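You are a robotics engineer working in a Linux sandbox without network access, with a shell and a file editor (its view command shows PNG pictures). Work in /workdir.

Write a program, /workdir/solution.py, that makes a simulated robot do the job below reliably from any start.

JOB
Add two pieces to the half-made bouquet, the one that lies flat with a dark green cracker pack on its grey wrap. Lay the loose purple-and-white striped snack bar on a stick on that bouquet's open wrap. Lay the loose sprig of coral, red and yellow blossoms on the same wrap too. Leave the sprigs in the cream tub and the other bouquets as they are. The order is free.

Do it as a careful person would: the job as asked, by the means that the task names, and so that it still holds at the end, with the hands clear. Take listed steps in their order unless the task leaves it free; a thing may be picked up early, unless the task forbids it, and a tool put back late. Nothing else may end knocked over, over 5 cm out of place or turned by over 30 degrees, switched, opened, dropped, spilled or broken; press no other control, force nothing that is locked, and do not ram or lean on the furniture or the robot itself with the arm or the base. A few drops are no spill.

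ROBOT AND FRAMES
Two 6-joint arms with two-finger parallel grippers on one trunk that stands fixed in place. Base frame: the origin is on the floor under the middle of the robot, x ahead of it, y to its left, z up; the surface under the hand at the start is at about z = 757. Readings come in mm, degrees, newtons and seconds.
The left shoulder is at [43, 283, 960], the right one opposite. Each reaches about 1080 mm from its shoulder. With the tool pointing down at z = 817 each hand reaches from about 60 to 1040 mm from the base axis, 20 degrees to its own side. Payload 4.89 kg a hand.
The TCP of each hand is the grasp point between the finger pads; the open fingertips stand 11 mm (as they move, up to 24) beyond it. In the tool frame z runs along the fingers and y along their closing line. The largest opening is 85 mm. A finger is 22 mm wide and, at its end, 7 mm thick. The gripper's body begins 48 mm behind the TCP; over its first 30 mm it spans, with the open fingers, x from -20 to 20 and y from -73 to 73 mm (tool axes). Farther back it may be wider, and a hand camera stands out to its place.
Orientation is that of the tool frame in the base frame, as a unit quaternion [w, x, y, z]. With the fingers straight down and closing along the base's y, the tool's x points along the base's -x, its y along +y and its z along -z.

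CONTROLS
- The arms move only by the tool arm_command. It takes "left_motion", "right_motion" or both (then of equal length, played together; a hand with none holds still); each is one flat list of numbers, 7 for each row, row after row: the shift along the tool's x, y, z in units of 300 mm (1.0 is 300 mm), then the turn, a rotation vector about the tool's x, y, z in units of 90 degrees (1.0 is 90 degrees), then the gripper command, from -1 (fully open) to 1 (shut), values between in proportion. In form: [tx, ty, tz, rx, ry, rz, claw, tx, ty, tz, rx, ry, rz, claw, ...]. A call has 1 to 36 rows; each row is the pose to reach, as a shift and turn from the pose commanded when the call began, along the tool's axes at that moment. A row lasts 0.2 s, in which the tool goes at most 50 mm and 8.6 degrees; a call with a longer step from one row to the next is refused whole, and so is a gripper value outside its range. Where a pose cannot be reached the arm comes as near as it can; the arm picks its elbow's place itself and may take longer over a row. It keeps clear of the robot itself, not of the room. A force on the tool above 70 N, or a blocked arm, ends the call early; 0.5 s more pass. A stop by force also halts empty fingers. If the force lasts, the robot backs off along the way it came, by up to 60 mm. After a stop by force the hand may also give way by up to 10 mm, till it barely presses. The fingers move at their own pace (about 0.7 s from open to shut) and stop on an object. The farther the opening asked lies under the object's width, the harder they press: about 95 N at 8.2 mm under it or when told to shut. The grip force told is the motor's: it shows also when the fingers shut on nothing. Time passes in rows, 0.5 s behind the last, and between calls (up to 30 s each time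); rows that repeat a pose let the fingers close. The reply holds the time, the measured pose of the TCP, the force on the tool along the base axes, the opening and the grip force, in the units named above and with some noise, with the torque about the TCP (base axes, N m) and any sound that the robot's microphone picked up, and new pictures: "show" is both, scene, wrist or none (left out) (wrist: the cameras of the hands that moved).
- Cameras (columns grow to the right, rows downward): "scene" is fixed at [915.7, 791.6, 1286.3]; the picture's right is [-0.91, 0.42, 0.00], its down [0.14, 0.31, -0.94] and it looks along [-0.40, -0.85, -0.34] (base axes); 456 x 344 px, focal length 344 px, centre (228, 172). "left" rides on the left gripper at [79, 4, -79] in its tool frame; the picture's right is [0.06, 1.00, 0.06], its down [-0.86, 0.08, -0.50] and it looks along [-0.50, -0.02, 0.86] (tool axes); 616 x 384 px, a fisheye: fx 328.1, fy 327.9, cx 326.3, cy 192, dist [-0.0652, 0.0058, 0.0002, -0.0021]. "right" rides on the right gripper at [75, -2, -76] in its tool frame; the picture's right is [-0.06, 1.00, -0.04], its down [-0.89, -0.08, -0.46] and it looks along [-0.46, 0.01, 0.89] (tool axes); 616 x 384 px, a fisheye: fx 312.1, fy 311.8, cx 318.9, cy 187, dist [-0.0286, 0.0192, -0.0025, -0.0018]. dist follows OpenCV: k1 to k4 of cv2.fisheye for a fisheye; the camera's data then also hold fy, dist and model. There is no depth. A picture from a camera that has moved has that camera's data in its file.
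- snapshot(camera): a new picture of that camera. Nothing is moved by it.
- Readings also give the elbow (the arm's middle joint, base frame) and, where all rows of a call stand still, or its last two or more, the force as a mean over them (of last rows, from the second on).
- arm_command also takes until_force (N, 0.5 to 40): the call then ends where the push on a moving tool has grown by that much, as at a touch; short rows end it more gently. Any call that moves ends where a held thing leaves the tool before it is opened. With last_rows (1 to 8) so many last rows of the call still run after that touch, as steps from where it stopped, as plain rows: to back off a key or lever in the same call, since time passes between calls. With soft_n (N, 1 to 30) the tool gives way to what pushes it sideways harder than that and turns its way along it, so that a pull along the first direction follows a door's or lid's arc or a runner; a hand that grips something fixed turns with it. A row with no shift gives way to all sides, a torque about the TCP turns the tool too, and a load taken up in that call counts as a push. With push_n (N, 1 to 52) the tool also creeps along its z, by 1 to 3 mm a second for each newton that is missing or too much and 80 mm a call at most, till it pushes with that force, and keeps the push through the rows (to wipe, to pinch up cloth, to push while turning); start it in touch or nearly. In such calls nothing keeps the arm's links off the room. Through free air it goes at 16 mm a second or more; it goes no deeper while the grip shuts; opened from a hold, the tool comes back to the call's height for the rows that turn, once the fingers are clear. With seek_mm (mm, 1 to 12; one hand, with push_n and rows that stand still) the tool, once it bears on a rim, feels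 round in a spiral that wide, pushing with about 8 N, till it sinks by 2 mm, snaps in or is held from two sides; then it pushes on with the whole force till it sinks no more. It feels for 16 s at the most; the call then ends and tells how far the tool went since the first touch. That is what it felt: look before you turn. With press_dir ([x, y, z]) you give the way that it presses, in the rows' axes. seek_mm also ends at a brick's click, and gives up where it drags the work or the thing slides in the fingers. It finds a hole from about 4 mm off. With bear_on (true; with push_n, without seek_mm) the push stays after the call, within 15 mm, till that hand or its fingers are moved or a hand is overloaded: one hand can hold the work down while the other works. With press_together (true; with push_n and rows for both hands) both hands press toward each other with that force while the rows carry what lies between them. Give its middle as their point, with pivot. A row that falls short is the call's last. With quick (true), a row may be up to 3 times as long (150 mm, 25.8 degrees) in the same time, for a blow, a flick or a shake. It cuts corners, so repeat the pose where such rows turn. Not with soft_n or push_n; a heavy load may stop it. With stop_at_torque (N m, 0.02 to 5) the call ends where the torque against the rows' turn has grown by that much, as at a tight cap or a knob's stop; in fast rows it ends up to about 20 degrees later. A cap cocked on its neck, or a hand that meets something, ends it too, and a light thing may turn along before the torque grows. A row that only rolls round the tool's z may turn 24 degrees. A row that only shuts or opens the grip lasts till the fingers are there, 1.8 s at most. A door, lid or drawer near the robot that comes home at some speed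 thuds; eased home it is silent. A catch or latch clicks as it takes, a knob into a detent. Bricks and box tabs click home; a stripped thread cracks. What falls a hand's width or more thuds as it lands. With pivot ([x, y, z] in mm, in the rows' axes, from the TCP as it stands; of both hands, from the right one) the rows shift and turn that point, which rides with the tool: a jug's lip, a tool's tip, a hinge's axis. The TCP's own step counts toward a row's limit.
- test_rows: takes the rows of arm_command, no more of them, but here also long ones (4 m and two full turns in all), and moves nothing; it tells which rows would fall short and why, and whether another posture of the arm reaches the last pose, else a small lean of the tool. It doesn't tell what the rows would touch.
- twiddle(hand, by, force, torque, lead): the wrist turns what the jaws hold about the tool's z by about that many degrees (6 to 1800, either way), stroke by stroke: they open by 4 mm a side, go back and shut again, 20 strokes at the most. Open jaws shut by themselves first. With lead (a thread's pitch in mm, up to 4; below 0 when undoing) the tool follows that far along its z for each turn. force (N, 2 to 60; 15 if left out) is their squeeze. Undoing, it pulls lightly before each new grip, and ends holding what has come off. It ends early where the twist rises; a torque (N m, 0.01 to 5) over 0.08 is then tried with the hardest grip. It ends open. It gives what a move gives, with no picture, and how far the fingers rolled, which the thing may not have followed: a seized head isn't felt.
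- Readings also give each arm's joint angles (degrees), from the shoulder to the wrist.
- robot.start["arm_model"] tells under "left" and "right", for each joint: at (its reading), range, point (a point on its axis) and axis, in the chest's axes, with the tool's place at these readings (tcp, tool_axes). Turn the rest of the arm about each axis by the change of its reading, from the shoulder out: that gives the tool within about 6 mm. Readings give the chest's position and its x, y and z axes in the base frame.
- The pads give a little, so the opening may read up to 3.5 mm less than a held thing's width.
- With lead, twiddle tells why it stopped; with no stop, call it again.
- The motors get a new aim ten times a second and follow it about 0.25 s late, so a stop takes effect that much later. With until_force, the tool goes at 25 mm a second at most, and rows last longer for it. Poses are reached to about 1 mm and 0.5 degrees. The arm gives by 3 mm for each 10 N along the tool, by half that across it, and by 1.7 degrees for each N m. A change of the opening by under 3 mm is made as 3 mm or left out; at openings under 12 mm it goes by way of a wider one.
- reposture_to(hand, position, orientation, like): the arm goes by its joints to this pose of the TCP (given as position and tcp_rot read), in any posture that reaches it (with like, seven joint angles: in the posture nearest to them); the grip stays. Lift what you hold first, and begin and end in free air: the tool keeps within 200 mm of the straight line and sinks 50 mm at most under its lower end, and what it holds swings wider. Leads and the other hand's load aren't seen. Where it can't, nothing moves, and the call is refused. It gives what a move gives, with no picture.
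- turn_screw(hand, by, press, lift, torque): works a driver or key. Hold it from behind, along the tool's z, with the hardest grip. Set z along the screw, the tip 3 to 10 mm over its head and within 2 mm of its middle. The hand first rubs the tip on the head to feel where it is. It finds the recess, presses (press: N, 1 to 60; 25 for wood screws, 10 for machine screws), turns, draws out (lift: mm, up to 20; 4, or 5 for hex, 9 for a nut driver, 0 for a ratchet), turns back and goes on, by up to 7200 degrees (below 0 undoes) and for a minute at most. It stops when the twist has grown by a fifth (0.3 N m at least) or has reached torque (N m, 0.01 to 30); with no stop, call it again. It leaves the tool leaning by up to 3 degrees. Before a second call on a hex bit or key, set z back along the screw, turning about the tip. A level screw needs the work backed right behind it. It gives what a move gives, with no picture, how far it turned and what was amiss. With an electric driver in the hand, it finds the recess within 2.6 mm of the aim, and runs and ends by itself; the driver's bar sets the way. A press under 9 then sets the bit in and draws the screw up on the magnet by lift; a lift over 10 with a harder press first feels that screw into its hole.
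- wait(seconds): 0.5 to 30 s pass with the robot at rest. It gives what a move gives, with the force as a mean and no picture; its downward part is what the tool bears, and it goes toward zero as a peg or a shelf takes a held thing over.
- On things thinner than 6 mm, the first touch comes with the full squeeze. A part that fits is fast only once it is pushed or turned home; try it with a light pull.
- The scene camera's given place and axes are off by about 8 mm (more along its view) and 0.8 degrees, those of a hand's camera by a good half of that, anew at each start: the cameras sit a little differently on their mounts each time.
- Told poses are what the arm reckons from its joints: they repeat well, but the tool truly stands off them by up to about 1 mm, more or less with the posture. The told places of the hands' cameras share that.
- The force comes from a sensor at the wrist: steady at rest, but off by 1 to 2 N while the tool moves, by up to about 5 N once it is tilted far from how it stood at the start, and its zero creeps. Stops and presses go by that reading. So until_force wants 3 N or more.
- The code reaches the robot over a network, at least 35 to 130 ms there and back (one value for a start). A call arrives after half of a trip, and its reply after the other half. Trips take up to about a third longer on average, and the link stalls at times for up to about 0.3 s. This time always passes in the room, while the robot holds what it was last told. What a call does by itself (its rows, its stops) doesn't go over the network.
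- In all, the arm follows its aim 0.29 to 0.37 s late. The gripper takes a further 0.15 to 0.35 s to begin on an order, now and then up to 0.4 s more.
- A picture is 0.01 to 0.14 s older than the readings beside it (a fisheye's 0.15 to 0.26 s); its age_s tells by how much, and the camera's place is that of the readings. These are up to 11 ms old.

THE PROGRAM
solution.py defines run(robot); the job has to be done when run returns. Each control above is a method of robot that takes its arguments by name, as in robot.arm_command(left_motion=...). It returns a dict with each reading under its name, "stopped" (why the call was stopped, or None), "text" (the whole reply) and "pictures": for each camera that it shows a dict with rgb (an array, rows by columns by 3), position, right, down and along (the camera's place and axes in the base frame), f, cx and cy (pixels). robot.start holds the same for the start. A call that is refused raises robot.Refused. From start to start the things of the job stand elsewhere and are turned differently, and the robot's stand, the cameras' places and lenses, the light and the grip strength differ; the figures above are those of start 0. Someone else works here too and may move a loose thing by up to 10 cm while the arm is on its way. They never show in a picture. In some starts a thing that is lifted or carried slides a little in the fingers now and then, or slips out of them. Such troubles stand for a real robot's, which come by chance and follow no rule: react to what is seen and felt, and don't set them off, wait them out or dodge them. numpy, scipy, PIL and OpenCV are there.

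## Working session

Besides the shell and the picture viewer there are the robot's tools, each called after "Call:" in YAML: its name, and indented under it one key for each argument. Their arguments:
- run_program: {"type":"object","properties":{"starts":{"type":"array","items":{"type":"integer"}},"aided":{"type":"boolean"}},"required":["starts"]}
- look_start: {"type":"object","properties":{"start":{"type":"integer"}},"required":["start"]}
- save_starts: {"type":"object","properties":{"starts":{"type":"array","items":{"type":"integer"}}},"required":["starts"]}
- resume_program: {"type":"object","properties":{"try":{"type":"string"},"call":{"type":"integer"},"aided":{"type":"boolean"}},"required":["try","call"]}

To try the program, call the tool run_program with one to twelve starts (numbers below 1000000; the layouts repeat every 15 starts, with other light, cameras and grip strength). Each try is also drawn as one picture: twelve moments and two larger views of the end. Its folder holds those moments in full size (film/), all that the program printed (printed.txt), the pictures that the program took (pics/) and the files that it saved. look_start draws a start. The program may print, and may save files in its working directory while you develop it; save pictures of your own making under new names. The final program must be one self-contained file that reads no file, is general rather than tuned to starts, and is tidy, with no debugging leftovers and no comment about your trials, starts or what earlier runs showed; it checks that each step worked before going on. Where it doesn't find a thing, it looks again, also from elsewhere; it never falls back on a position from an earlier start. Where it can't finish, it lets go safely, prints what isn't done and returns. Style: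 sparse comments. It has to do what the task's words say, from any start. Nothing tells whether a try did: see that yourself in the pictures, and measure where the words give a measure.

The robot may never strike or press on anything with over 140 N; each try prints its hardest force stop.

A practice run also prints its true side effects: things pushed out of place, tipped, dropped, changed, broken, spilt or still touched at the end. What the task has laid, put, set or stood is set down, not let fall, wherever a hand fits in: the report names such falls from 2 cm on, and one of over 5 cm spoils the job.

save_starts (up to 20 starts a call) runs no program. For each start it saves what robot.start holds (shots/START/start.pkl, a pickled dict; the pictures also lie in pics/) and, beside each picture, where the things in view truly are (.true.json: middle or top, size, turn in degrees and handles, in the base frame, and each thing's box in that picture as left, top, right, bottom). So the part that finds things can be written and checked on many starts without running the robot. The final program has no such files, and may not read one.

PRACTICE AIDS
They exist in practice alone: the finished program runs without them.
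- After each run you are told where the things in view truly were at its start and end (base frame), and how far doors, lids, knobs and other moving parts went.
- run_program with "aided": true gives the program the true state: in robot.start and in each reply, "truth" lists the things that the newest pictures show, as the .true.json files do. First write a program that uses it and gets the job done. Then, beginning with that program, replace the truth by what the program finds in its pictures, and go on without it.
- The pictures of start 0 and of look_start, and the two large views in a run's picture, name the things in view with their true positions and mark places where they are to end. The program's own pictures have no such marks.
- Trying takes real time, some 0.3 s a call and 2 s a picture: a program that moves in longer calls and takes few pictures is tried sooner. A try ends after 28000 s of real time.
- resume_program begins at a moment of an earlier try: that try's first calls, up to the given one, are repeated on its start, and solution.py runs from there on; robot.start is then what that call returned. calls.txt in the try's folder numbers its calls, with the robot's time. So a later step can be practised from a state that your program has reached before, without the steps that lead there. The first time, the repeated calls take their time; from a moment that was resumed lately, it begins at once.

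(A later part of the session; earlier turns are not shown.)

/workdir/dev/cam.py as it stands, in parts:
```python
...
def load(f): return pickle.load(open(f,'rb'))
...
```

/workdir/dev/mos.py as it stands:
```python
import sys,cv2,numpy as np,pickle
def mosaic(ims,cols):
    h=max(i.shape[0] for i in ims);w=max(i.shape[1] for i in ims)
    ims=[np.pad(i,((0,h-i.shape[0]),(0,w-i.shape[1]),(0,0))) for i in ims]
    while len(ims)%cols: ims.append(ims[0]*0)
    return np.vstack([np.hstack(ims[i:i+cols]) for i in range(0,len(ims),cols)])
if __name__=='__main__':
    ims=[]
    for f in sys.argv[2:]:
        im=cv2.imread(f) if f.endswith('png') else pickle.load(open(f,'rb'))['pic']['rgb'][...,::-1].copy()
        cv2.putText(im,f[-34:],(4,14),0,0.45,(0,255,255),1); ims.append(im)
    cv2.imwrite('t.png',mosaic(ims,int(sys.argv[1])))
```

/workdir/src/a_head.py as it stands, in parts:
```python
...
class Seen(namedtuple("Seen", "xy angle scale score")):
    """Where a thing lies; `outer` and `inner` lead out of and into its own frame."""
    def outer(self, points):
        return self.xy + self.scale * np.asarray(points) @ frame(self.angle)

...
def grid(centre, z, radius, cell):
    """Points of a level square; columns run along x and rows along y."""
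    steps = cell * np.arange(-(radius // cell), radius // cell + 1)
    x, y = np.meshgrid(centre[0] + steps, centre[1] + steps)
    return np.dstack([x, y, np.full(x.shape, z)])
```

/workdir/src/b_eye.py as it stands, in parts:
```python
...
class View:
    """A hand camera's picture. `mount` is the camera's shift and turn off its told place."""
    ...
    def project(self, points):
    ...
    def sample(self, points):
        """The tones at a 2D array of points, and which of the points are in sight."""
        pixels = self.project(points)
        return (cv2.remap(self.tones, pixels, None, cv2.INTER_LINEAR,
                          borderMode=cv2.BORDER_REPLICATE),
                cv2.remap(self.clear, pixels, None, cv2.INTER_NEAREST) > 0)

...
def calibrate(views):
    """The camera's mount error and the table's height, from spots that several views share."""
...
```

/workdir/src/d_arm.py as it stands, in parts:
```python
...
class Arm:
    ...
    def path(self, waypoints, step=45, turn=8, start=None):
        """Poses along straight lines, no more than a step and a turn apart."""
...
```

Call:
run_program:
  starts: [0,2,5,8,13,14]
  aided: true

```text
start 0: the program ran to its end; ended at 39 s after 27 calls; force stops 0; side effects: none; picture: runs/018_start0/film.png
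truly, at the start (base frame, mm): coconut bar on a stick middle [325.0, 112.0, 765.0], turned 105.0 degrees; half-made bouquet middle [976.0, -145.0, 780.0], turned -32.0 degrees; coral blossom sprig middle [330.0, -275.0, 771.0], turned -107.0 degrees; orange carrying handle middle [544.0, -387.0, 830.0], turned to -0.0 degrees (shut 0.0, open 95.0); craft case lid middle [533.0, -386.0, 818.0], turned to -0.0 degrees (shut 0.0, open 112.0); orange clasp middle [476.0, -382.0, 802.0], turned to -0.0 degrees (shut 0.0, open 80.0); piece of cardboard middle [825.0, 198.0, 759.0], turned -94.0 degrees; craft case middle [531.0, -386.0, 784.0], turned -94.0 degrees; card trimming middle [615.0, -410.0, 760.0], turned 75.0 degrees; cream film offcut middle [590.0, -397.0, 758.0], its own corners [[596.0, -381.0, 757.0], [594.0, -414.0, 760.0], [585.0, -413.0, 759.0], [587.0, -380.0, 758.0]], 100% lying open; dark grey film offcut middle [639.0, -454.0, 758.0], its own corners [[626.0, -433.0, 757.0], [629.0, -476.0, 757.0], [652.0, -475.0, 759.0], [649.0, -432.0, 758.0]], 100% lying open; card trimming middle [628.0, -412.0, 760.0], turned 53.0 degrees; card trimming middle [650.0, -459.0, 760.0], turned 19.0 degrees; card trimming middle [621.0, -387.0, 760.0], turned -19.0 degrees; white blossom sprig middle [816.0, 35.0, 797.0], turned 49.0 degrees; torn carton flap middle [827.0, 284.0, 759.0], turned -87.0 degrees
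truly, at the end (base frame, mm): coconut bar on a stick middle [325.0, 112.0, 765.0], turned 105.0 degrees; half-made bouquet middle [976.0, -145.0, 780.0], turned -32.0 degrees; coral blossom sprig middle [330.0, -275.0, 771.0], turned -107.0 degrees; lobed leaf sprig middle [820.0, -50.0, 813.0], turned -2.0 degrees; white blossom sprig middle [816.0, 35.0, 797.0], turned 49.0 degrees; cream flower tub middle [821.0, 2.0, 804.0], turned -75.0 degrees; long foliage bunch middle [828.0, -27.0, 779.0], turned -75.0 degrees; card trimming middle [639.0, -287.0, 760.0], turned 27.0 degrees; card trimming middle [619.0, -298.0, 759.0], turned 62.0 degrees; short foliage bunch middle [848.0, 43.0, 774.0], turned -75.0 degrees; beige film offcut middle [605.0, -323.0, 757.0], its own corners [[597.0, -308.0, 757.0], [599.0, -339.0, 757.0], [613.0, -338.0, 757.0], [611.0, -307.0, 757.0]], 100% lying open; jasmine sprig middle [864.0, -30.0, 819.0], turned 14.0 degrees; lilac blossom sprig middle [862.0, 21.0, 811.0], turned -65.0 degrees; card trimming middle [647.0, -312.0, 760.0], turned -55.0 degrees; green film offcut middle [648.0, -320.0, 758.0], its own corners [[631.0, -299.0, 758.0], [637.0, -343.0, 757.0], [665.0, -341.0, 759.0], [659.0, -295.0, 757.0]], 100% lying open; card trimming middle [632.0, -325.0, 759.0], turned -25.0 degrees
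truly, parts that move: orange carrying handle turns from 0 (shut) to 95 (open) degrees: -0 at the start, -0 to -0 on the way, -0 at the end; craft case lid turns from 0 (shut) to 112 (open) degrees: -0 at the start, -0 to -0 on the way, -0 at the end; orange clasp turns from 0 (shut) to 80 (open) degrees: -0 at the start, -0 to -0 on the way, -0 at the end
True
True True True True True [-5.1 -0.8  2.8 -0.   0.   0.3] -0.1968401561932751
True
True
True
True True [519.   1. 906. -40.  42.]

start 2: the program ran to its end; ended at 40 s after 27 calls; force stops 0; side effects: none; picture: runs/018_start2/film.png
truly, at the start (base frame, mm): coconut bar on a stick middle [468.0, 219.0, 779.0], turned -162.0 degrees; half-made bouquet middle [1024.0, -15.0, 795.0], turned -30.0 degrees; coral blossom sprig middle [343.0, -107.0, 786.0], turned -73.0 degrees; orange carrying handle middle [554.0, -257.0, 843.0], turned to -0.0 degrees (shut 0.0, open 95.0); craft case lid middle [545.0, -263.0, 831.0], turned to -0.0 degrees (shut 0.0, open 112.0); orange clasp middle [498.0, -293.0, 815.0], turned to -0.0 degrees (shut 0.0, open 80.0); craft case middle [543.0, -264.0, 798.0], turned -57.0 degrees; pink film offcut middle [656.0, -244.0, 771.0], its own corners [[649.0, -235.0, 771.0], [651.0, -253.0, 771.0], [663.0, -252.0, 771.0], [661.0, -234.0, 771.0]], 100% lying open; card trimming middle [670.0, -248.0, 774.0], turned -25.0 degrees; cream film offcut middle [655.0, -283.0, 771.0], its own corners [[649.0, -267.0, 771.0], [652.0, -301.0, 771.0], [661.0, -300.0, 771.0], [659.0, -266.0, 771.0]], 100% lying open; beige film offcut middle [653.0, -210.0, 771.0], its own corners [[645.0, -195.0, 771.0], [648.0, -226.0, 771.0], [662.0, -225.0, 771.0], [659.0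, -193.0, 771.0]], 100% lying open; card trimming middle [672.0, -274.0, 774.0], turned -17.0 degrees; card trimming middle [666.0, -298.0, 774.0], turned 77.0 degrees; card trimming middle [685.0, -226.0, 774.0], turned -10.0 degrees; card trimming middle [696.0, -266.0, 775.0], turned -3.0 degrees; card trimming middle [680.0, -300.0, 774.0], turned 55.0 degrees
truly, at the end (base frame, mm): coconut bar on a stick middle [468.0, 219.0, 779.0], turned -162.0 degrees; half-made bouquet middle [1024.0, -15.0, 795.0], turned -30.0 degrees; coral blossom sprig middle [343.0, -107.0, 786.0], turned -73.0 degrees; orange carrying handle middle [554.0, -257.0, 843.0], turned to -0.0 degrees (shut 0.0, open 95.0); craft case lid middle [545.0, -263.0, 831.0], turned to -0.0 degrees (shut 0.0, open 112.0); card trimming middle [666.0, -184.0, 773.0], turned 65.0 degrees; card trimming middle [687.0, -172.0, 774.0], turned 29.0 degrees; beige film offcut middle [653.0, -210.0, 771.0], its own corners [[645.0, -195.0, 771.0], [648.0, -226.0, 771.0], [662.0, -225.0, 771.0], [659.0, -193.0, 771.0]], 100% lying open; craft case middle [543.0, -264.0, 798.0], turned -57.0 degrees; card trimming middle [695.0, -197.0, 774.0], turned -54.0 degrees; orange clasp middle [498.0, -293.0, 815.0], turned to -0.0 degrees (shut 0.0, open 80.0); green film offcut middle [698.0, -205.0, 772.0], its own corners [[681.0, -184.0, 773.0], [687.0, -229.0, 771.0], [715.0, -227.0, 772.0], [710.0, -180.0, 771.0]], 100% lying open; pink film offcut middle [656.0, -244.0, 771.0], its own corners [[649.0, -235.0, 771.0], [651.0, -253.0, 771.0], [663.0, -252.0, 771.0], [661.0, -234.0, 771.0]], 100% lying open; card trimming middle [685.0, -226.0, 774.0], turned -10.0 degrees; card trimming middle [670.0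, -248.0, 774.0], turned -25.0 degrees; cream film offcut middle [655.0, -283.0, 771.0], its own corners [[649.0, -267.0, 771.0], [652.0, -301.0, 771.0], [661.0, -300.0, 771.0], [659.0, -266.0, 771.0]], 100% lying open
truly, parts that move: orange carrying handle turns from 0 (shut) to 95 (open) degrees: -0 at the start, -0 to -0 on the way, -0 at the end; craft case lid turns from 0 (shut) to 112 (open) degrees: -0 at the start, -0 to -0 on the way, -0 at the end; orange clasp turns from 0 (shut) to 80 (open) degrees: -0 at the start, -0 to -0 on the way, -0 at the end
True
True True True True True [-4.3 -5.2 -4.1 -0.2  0.1  0.5] -0.5380073083607613
True
True
True
True True [520.   1. 921. -40.  42.]

start 5: the program ran to its end; ended at 42 s after 27 calls; force stops 0; side effects: none; picture: runs/018_start5/film.png
truly, at the start (base frame, mm): coconut bar on a stick middle [392.0, 332.0, 699.0], turned 122.0 degrees; half-made bouquet middle [893.0, 64.0, 713.0], turned -21.0 degrees; coral blossom sprig middle [296.0, 118.0, 705.0], turned -131.0 degrees; sealed wafer carton middle [687.0, 509.0, 760.0], turned -88.0 degrees; orange carrying handle middle [517.0, -243.0, 759.0], turned to -0.0 degrees (shut 0.0, open 95.0); craft case lid middle [507.0, -242.0, 749.0], turned to -0.0 degrees (shut 0.0, open 112.0); torn carton flap middle [662.0, 412.0, 693.0], turned -69.0 degrees; card trimming middle [602.0, -133.0, 694.0], turned 74.0 degrees; orange clasp middle [454.0, -235.0, 733.0], turned to -0.0 degrees (shut 0.0, open 80.0); card trimming middle [618.0, -120.0, 694.0], turned 38.0 degrees; beige film offcut middle [594.0, -158.0, 692.0], its own corners [[584.0, -146.0, 692.0], [592.0, -173.0, 692.0], [604.0, -170.0, 692.0], [597.0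, -143.0, 692.0]], 100% lying open; card trimming middle [629.0, -141.0, 694.0], turned -44.0 degrees; green film offcut middle [632.0, -148.0, 693.0], its own corners [[613.0, -132.0, 694.0], [626.0, -171.0, 692.0], [650.0, -164.0, 695.0], [637.0, -124.0, 692.0]], 100% lying open; pink film offcut middle [601.0, -187.0, 692.0], its own corners [[594.0, -181.0, 692.0], [598.0, -196.0, 692.0], [608.0, -194.0, 692.0], [604.0, -178.0, 692.0]], 100% lying open; card trimming middle [624.0, -168.0, 695.0], turned -1.0 degrees; card trimming middle [614.0, -189.0, 694.0], turned -16.0 degrees
truly, at the end (base frame, mm): coconut bar on a stick middle [392.0, 332.0, 699.0], turned 122.0 degrees; half-made bouquet middle [893.0, 64.0, 713.0], turned -21.0 degrees; coral blossom sprig middle [296.0, 118.0, 705.0], turned -131.0 degrees; card trimming middle [602.0, -133.0, 694.0], turned 74.0 degrees; card trimming middle [618.0, -120.0, 694.0], turned 38.0 degrees; beige film offcut middle [594.0, -158.0, 692.0], its own corners [[584.0, -146.0, 692.0], [592.0, -173.0, 692.0], [604.0, -170.0, 692.0], [597.0, -143.0, 692.0]], 100% lying open; card trimming middle [629.0, -141.0, 694.0], turned -44.0 degrees; green film offcut middle [632.0, -148.0, 693.0], its own corners [[613.0, -132.0, 694.0], [626.0, -171.0, 692.0], [650.0, -164.0, 695.0], [637.0, -124.0, 692.0]], 100% lying open; card trimming middle [624.0, -168.0, 695.0], turned -1.0 degrees; orange carrying handle middle [517.0, -243.0, 759.0], turned to -0.0 degrees (shut 0.0, open 95.0); craft case lid middle [507.0, -242.0, 749.0], turned to -0.0 degrees (shut 0.0, open 112.0); pink film offcut middle [601.0, -187.0, 692.0], its own corners [[594.0, -181.0, 692.0], [598.0, -196.0, 692.0], [608.0, -194.0, 692.0],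 [604.0, -178.0, 692.0]], 100% lying open; orange clasp middle [454.0, -235.0, 733.0], turned to -0.0 degrees (shut 0.0, open 80.0); card trimming middle [614.0, -189.0, 694.0], turned -16.0 degrees; lobed leaf sprig middle [747.0, 122.0, 750.0], turned -4.0 degrees; craft case middle [505.0, -242.0, 717.0], turned -98.0 degrees
truly, parts that move: orange carrying handle turns from 0 (shut) to 95 (open) degrees: -0 at the start, -0 to -0 on the way, -0 at the end; craft case lid turns from 0 (shut) to 112 (open) degrees: -0 at the start, -0 to -0 on the way, -0 at the end; orange clasp turns from 0 (shut) to 80 (open) degrees: -0 at the start, -0 to -0 on the way, -0 at the end
True
True True True True True [-1.3 -2.6 -0.6 -0.3  0.6  0.1] 0.6962497966422916
True
True
True
True True [520.  -0. 843. -40.  42.]

start 8: the program ran to its end; ended at 39 s after 27 calls; force stops 0; side effects: none; picture: runs/018_start8/film.png
truly, at the start (base frame, mm): coconut bar on a stick middle [369.0, 329.0, 671.0], turned -59.0 degrees; half-made bouquet middle [901.0, -117.0, 684.0], turned -34.0 degrees; coral blossom sprig middle [325.0, 153.0, 677.0], turned 60.0 degrees; sealed wafer carton middle [840.0, 355.0, 729.0], turned -114.0 degrees; pink play banknote middle [739.0, -192.0, 665.0], its own corners [[662.0, -190.0, 664.0], [685.0, -246.0, 664.0], [816.0, -193.0, 664.0], [793.0, -137.0, 664.0]], 100% lying open; lobed leaf sprig middle [773.0, -31.0, 721.0], turned -19.0 degrees; torn carton flap middle [759.0, 272.0, 665.0], turned -96.0 degrees; card trimming middle [597.0, -235.0, 666.0], turned 25.0 degrees; card trimming middle [603.0, -257.0, 666.0], turned -57.0 degrees; green film offcut middle [606.0, -263.0, 664.0], its own corners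 [[593.0, -243.0, 665.0], [594.0, -284.0, 664.0], [619.0, -284.0, 664.0], [618.0, -242.0, 664.0]], 100% lying open; card trimming middle [579.0, -244.0, 666.0], turned 61.0 degrees; card trimming middle [590.0, -269.0, 666.0], turned -26.0 degrees; card trimming middle [593.0, -286.0, 667.0], turned 10.0 degrees; beige film offcut middle [566.0, -266.0, 664.0], its own corners [[559.0, -253.0, 664.0], [560.0, -280.0, 664.0], [573.0, -280.0, 664.0], [572.0, -252.0, 664.0]], 100% lying open; card trimming middle [600.0, -317.0, 667.0], turned -7.0 degrees; piece of cardboard middle [788.0, 194.0, 665.0], turned -96.0 degrees
truly, at the end (base frame, mm): coconut bar on a stick middle [369.0, 329.0, 671.0], turned -59.0 degrees; half-made bouquet middle [901.0, -117.0, 684.0], turned -34.0 degrees; coral blossom sprig middle [325.0, 153.0, 677.0], turned 60.0 degrees; lobed leaf sprig middle [773.0, -31.0, 721.0], turned -19.0 degrees; cream flower tub middle [767.0, 18.0, 706.0], turned -77.0 degrees; white blossom sprig middle [763.0, 47.0, 699.0], turned 47.0 degrees; card trimming middle [597.0, -235.0, 666.0], turned 25.0 degrees; card trimming middle [579.0, -244.0, 666.0], turned 61.0 degrees; long foliage bunch middle [772.0, -8.0, 683.0], turned -77.0 degrees; orange clasp middle [431.0, -263.0, 702.0], turned to -0.0 degrees (shut 0.0, open 80.0); beige film offcut middle [566.0, -266.0, 664.0], its own corners [[559.0, -253.0, 664.0], [560.0, -280.0, 664.0], [573.0, -280.0, 664.0], [572.0, -252.0, 664.0]], 100% lying open; jasmine sprig middle [804.0, -12.0, 719.0], turned 12.0 degrees; short foliage bunch middle [792.0, 53.0, 679.0], turned -77.0 degrees; card trimming middle [603.0, -257.0, 666.0], turned -57.0 degrees; lilac blossom sprig middle [804.0,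 33.0, 712.0], turned -66.0 degrees; green film offcut middle [606.0, -263.0, 664.0], its own corners [[593.0, -243.0, 665.0], [594.0, -284.0, 664.0], [619.0, -284.0, 664.0], [618.0, -242.0, 664.0]], 100% lying open
truly, parts that move: orange carrying handle turns from 0 (shut) to 95 (open) degrees: -0 at the start, -0 to -0 on the way, -0 at the end; craft case lid turns from 0 (shut) to 112 (open) degrees: -0 at the start, -0 to -0 on the way, -0 at the end; orange clasp turns from 0 (shut) to 80 (open) degrees: -0 at the start, -0 to -0 on the way, -0 at the end
True
True True True True True [ 2.5 -0.9 -4.9 -0.5  0.1 -0.7] -0.2668390563237608
True
True
True
True True [519.  -1. 815. -40.  42.]

start 13: the program ran to its end; ended at 39 s after 27 calls; force stops 0; side effects: none; picture: runs/018_start13/film.png
truly, at the start (base frame, mm): coconut bar on a stick middle [424.0, 184.0, 738.0], turned -135.0 degrees; half-made bouquet middle [976.0, -68.0, 753.0], turned -31.0 degrees; coral blossom sprig middle [606.0, 217.0, 744.0], turned -92.0 degrees; sealed wafer carton middle [852.0, 433.0, 803.0], turned -111.0 degrees; torn carton flap middle [777.0, 349.0, 732.0], turned -90.0 degrees; orange carrying handle middle [504.0, -309.0, 799.0], turned to -0.0 degrees (shut 0.0, open 95.0); piece of cardboard middle [819.0, 267.0, 732.0], turned -94.0 degrees; craft case lid middle [496.0, -303.0, 788.0], turned to -0.0 degrees (shut 0.0, open 112.0); card trimming middle [630.0, -224.0, 732.0], turned 64.0 degrees; card trimming middle [650.0, -213.0, 733.0], turned 28.0 degrees; card trimming middle [658.0, -237.0, 733.0], turned -54.0 degrees; beige film offcut middle [618.0, -249.0, 730.0], its own corners [[609.0, -234.0, 730.0], [612.0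, -264.0, 730.0], [626.0, -263.0, 730.0], [623.0, -233.0, 730.0]], 100% lying open; card trimming middle [644.0, -250.0, 732.0], turned -23.0 degrees; green film offcut middle [659.0, -245.0, 731.0], its own corners [[642.0, -224.0, 731.0], [649.0, -268.0, 730.0], [676.0, -265.0, 731.0], [670.0, -220.0, 731.0]], 100% lying open; card trimming middle [647.0, -266.0, 733.0], turned -8.0 degrees; pink film offcut middle [620.0, -281.0, 730.0], its own corners [[613.0, -273.0, 730.0], [615.0, -290.0, 730.0], [626.0, -289.0, 730.0], [624.0, -272.0, 730.0]], 100% lying open
truly, at the end (base frame, mm): coconut bar on a stick middle [424.0, 184.0, 738.0], turned -135.0 degrees; half-made bouquet middle [976.0, -68.0, 753.0], turned -31.0 degrees; coral blossom sprig middle [606.0, 217.0, 744.0], turned -92.0 degrees; card trimming middle [630.0, -224.0, 732.0], turned 64.0 degrees; card trimming middle [650.0, -213.0, 733.0], turned 28.0 degrees; orange clasp middle [451.0, -273.0, 772.0], turned to -0.0 degrees (shut 0.0, open 80.0); beige film offcut middle [618.0, -249.0, 730.0], its own corners [[609.0, -234.0, 730.0], [612.0, -264.0, 730.0], [626.0, -263.0, 730.0], [623.0, -233.0, 730.0]], 100% lying open; craft case lid middle [496.0, -303.0, 788.0], turned to -0.0 degrees (shut 0.0, open 112.0); orange carrying handle middle [504.0, -309.0, 799.0], turned to -0.0 degrees (shut 0.0, open 95.0); lobed leaf sprig middle [823.0, 22.0, 784.0], turned 0.0 degrees; card trimming middle [658.0, -237.0, 733.0], turned -54.0 degrees; card trimming middle [644.0, -250.0, 732.0], turned -23.0 degrees; green film offcut middle [659.0, -245.0, 731.0], its own corners [[642.0, -224.0, 731.0], [649.0, -268.0, 730.0], [676.0, -265.0, 731.0], [670.0, -220.0, 731.0]], 100% lying open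; cream flower tub middle [821.0, 73.0, 776.0], turned -74.0 degrees; craft case middle [494.0, -302.0, 756.0], turned -124.0 degrees; white blossom sprig middle [816.0, 105.0, 769.0], turned 50.0 degrees
truly, parts that move: orange carrying handle turns from 0 (shut) to 95 (open) degrees: -0 at the start, -0 to -0 on the way, -0 at the end; craft case lid turns from 0 (shut) to 112 (open) degrees: -0 at the start, -0 to -0 on the way, -0 at the end; orange clasp turns from 0 (shut) to 80 (open) degrees: -0 at the start, -0 to -0 on the way, -0 at the end
True
True True True True True [-6.  -0.8 -1.  -0.2  0.5 -0.1] 1.6480942505936582
True
True
True
True True [519.  -0. 882. -40.  42.]

start 14: the program ran to its end; ended at 42 s after 27 calls; force stops 0; side effects: none; picture: runs/018_start14/film.png
truly, at the start (base frame, mm): coconut bar on a stick middle [302.0, 240.0, 679.0], turned -96.0 degrees; half-made bouquet middle [847.0, -138.0, 692.0], turned -33.0 degrees; coral blossom sprig middle [316.0, -260.0, 684.0], turned -33.0 degrees; sealed wafer carton middle [794.0, 348.0, 737.0], turned -118.0 degrees; torn carton flap middle [678.0, 246.0, 673.0], turned -79.0 degrees; piece of cardboard middle [730.0, 173.0, 673.0], turned -95.0 degrees; orange carrying handle middle [432.0, -387.0, 734.0], turned to -0.0 degrees (shut 0.0, open 95.0); craft case lid middle [423.0, -385.0, 724.0], turned to -0.0 degrees (shut 0.0, open 112.0); white blossom sprig middle [707.0, 25.0, 707.0], turned 47.0 degrees; card trimming middle [547.0, -343.0, 675.0], turned -6.0 degrees; card trimming middle [547.0, -344.0, 675.0], turned -79.0 degrees; card trimming middle [540.0, -308.0, 674.0], turned -10.0 degrees; grey film offcut middle [547.0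, -349.0, 672.0], its own corners [[531.0, -326.0, 672.0], [535.0, -375.0, 672.0], [562.0, -373.0, 673.0], [558.0, -323.0, 672.0]], 100% lying open; card trimming middle [550.0, -282.0, 674.0], turned -56.0 degrees; card trimming middle [526.0, -326.0, 674.0], turned -28.0 degrees; card trimming middle [537.0, -294.0, 674.0], turned -26.0 degrees
truly, at the end (base frame, mm): coconut bar on a stick middle [302.0, 240.0, 679.0], turned -96.0 degrees; half-made bouquet middle [847.0, -138.0, 692.0], turned -33.0 degrees; coral blossom sprig middle [316.0, -260.0, 684.0], turned -33.0 degrees; white blossom sprig middle [707.0, 25.0, 707.0], turned 47.0 degrees; cream flower tub middle [711.0, -4.0, 714.0], turned -76.0 degrees; lobed leaf sprig middle [715.0, -48.0, 721.0], turned 4.0 degrees; long foliage bunch middle [716.0, -30.0, 691.0], turned -76.0 degrees; jasmine sprig middle [748.0, -33.0, 728.0], turned 12.0 degrees; short foliage bunch middle [735.0, 32.0, 687.0], turned -76.0 degrees; lilac blossom sprig middle [748.0, 12.0, 720.0], turned -66.0 degrees; piece of cardboard middle [730.0, 173.0, 673.0], turned -95.0 degrees; card trimming middle [543.0, -260.0, 674.0], turned 26.0 degrees; card trimming middle [525.0, -269.0, 673.0], turned 61.0 degrees; short skewer middle [757.0, -124.0, 673.0], turned -148.0 degrees; pink play banknote middle [685.0, -215.0, 672.0], its own corners [[608.0, -214.0, 672.0], [632.0, -270.0, 672.0], [762.0, -215.0, 672.0], [739.0, -159.0, 672.0]], 100% lying open; card trimming middle [550.0, -282.0, 674.0], turned -56.0 degrees
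truly, parts that move: orange carrying handle turns from 0 (shut) to 95 (open) degrees: -0 at the start, -0 to -0 on the way, -0 at the end; craft case lid turns from 0 (shut) to 112 (open) degrees: -0 at the start, -0 to -0 on the way, -0 at the end; orange clasp turns from 0 (shut) to 80 (open) degrees: -0 at the start, -0 to -0 on the way, -0 at the end
True
True True True True True [ 7.8  4.7 -0.9  0.3  0.4  0.3] 0.05591787814910276
True
True
False
True True [520.  -0. 822. -40.  42.]
```

```bash
cd /workdir && cat > dev/data.py <<'E'
import pickle,glob,time,os,sys
sys.path.insert(0,'/workdir/dev')
from mos import mosaic
exec(''.join(open(f).read() for f in sorted(glob.glob('/workdir/src/*.py'))))
BAR_,SPR_,BQ_='coconut bar on a stick','coral blossom sprig','half-made bouquet'
def loadrun(r):
    fs=sorted(glob.glob(r+'/v*.pkl')); fs=[f for f in fs if 'left' not in f]
    D=[pickle.load(open(f,'rb')) for f in fs]; m=np.zeros(6)
    mk=lambda d: View(d['pic'],d['position'],d['axes'],d['gap'],m)
    c=f'/workdir/dev/cal_{os.path.basename(r)}.npy'
    if not os.path.exists(c):
        x,z=calibrate([mk(d) for f,d in zip(fs,D) if 'down' not in f][:12 if '011' in r else 5]); np.save(c,np.r_[x,z])
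    x=np.load(c); m[:]=x[:6]; V=[]
    for f,d in zip(fs,D):
        v=mk(d); v.name=f.split('runs/')[1][:-4]; v.truth=d.get('truth'); v.z0=x[6]; v.d=d
        if v.truth: v.S=v.truth[BQ_]['size'][2]/338
        V.append(v)
    return V
def rgbtop(v,seen,z,rx,ry,res):
    a,b=np.meshgrid(np.arange(-rx,rx,res),-np.arange(-ry,ry,res))
    P=np.dstack([seen.outer(np.dstack([a,b])),np.full(a.shape,z)])
    return cv2.remap(v.picture['rgb'],v.project(P),None,cv2.INTER_LINEAR)
def lines(im,res,step=50):
    im=im.copy();h,w=im.shape[:2];k=int(step/res)
    im[(h//2)%k::k,::4]=(0,255,255);im[::4,(w//2)%k::k]=(0,255,255);im[h//2,::4]=(255,0,0);im[::4,w//2]=(255,0,0);return im
def tseen(v,n,off=0): t=v.truth[n]; return Seen(np.array(t['centre'][:2]),t['yaw']+off,v.S,1)
E
cat > dev/t8.py <<'E'
exec(open('dev/data.py').read())
R=[loadrun(r) for r in sorted(glob.glob('runs/018*'))]
ims=[]
for v in R[1][:6]:
    im=v.picture['rgb'].copy(); im[cv2.Canny(v.clear*255,50,50)>0]=(255,0,0); ims.append(cv2.resize(im,(533,332)))
top=mosaic(ims,3)
mean=lambda l:np.uint8(np.mean(l,0))
bq=lines(mean([rgbtop(V[5],tseen(V[5],BQ_,47),V[5].z0+10,200,150,.5) for V in R]),.5)
case=lines(mean([rgbtop(V[0],tseen(V[0],'craft case'),V[0].z0+67*V[0].S,100,75,.5) for V in R]),.5)
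tub=lines(mean([rgbtop(V[4],tseen(V[4],'cream flower tub',90),V[4].z0+94*V[0].S,200,150,1) for V in R]),1)
sp=lines(mean([rgbtop(V[7],tseen(V[7],SPR_,192),V[7].z0+18*V[0].S,80,60,.4) for V in R]),.4,20)
def bs(v): s=tseen(v,BAR_,90); return s._replace(xy=s.outer((55,0)))
bar=lines(mean([rgbtop(V[6],bs(V[6]),V[6].z0+9*V[0].S,80,60,.4) for V in R]),.4,20)
print(R[0][4].truth['cream flower tub'])
cv2.imwrite('t.png',np.vstack([np.pad(top,((0,0),(0,1),(0,0))),np.hstack([bq,mosaic([case,tub,sp,bar],2)])])[...,::-1])
for V in R:
    print(V[0].name,[np.round(np.median((lambda t,c:t[c])(*v.sample(grid((430,0),v.z0,110,4))),0),2).tolist() for v in V[:3]+V[6:]].__repr__().replace('0000000','').replace(' ','')[:0],*[np.round(np.median((lambda t,c:t[c])(*v.sample(grid((430,0),v.z0,110,4))),0),2) for v in V[:3]+V[6:7]])
E
python3 dev/t8.py
```

```text
Traceback (most recent call last):
  File "/workdir/dev/t8.py", line 9, in <module>
    case=lines(mean([rgbtop(V[0],tseen(V[0],'craft case'),V[0].z0+67*V[0].S,100,75,.5) for V in R]),.5)
                                 ~~~~~^^^^^^^^^^^^^^^^^^^
  File "<string>", line 26, in tseen
KeyError: 'craft case'
```

View /workdir/t.png

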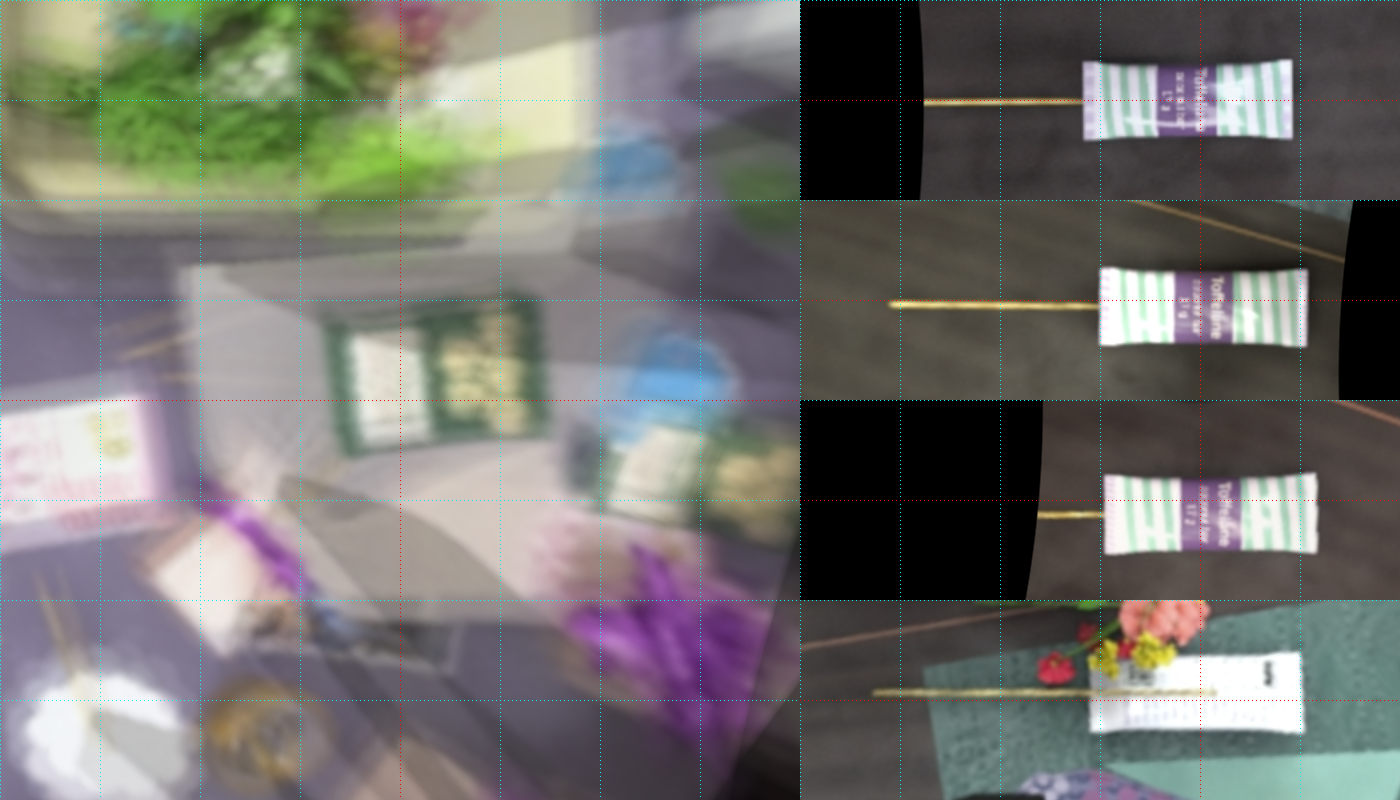

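```bash
cd /workdir && sed -i "s/V\[0\].S,100,75,.5) for V in R\]/V[0].S,100,75,.5) for V in R if 'craft case' in V[0].truth]/" dev/t8.py && python3 dev/t8.py
```

```text
{'name': 'cream flower tub', 'centre': [821.0, 2.0, 804.0], 'size': [182.0, 247.0, 94.0], 'yaw': -75.0, 'tilt': 0, 'foot_top_z': [757.0, 852.0]}
018_start0/v01_survey  [ 4.88  0.12 -0.02] [ 4.88  0.11 -0.02] [ 4.85  0.11 -0.02] [ 4.93  0.11 -0.02]
018_start13/v01_survey  [4.48 0.09 0.15] [4.37 0.1  0.16] [4.39 0.09 0.15] [4.37 0.09 0.15]
018_start14/v01_survey  [4.75 0.06 0.14] [4.72 0.07 0.13] [4.69 0.06 0.14] [ 4.87 -0.11 -0.02]
018_start2/v01_survey  [4.6  0.11 0.06] [4.47 0.13 0.05] [4.47 0.12 0.06] [4.46 0.11 0.05]
018_start5/v01_survey  [4.8  0.19 0.04] [4.7  0.19 0.04] [4.73 0.19 0.04] [nan nan nan]
018_start8/v01_survey  [4.6  0.11 0.19] [4.5  0.11 0.18] [4.58 0.11 0.18] [nan nan nan]
numpy/_core/fromnumeric.py:3860: RuntimeWarning: Mean of empty slice.
  return _methods._mean(a, axis=axis, dtype=dtype,
numpy/_core/_methods.py:136: RuntimeWarning: invalid value encountered in divide
  ret = um.true_divide(
```

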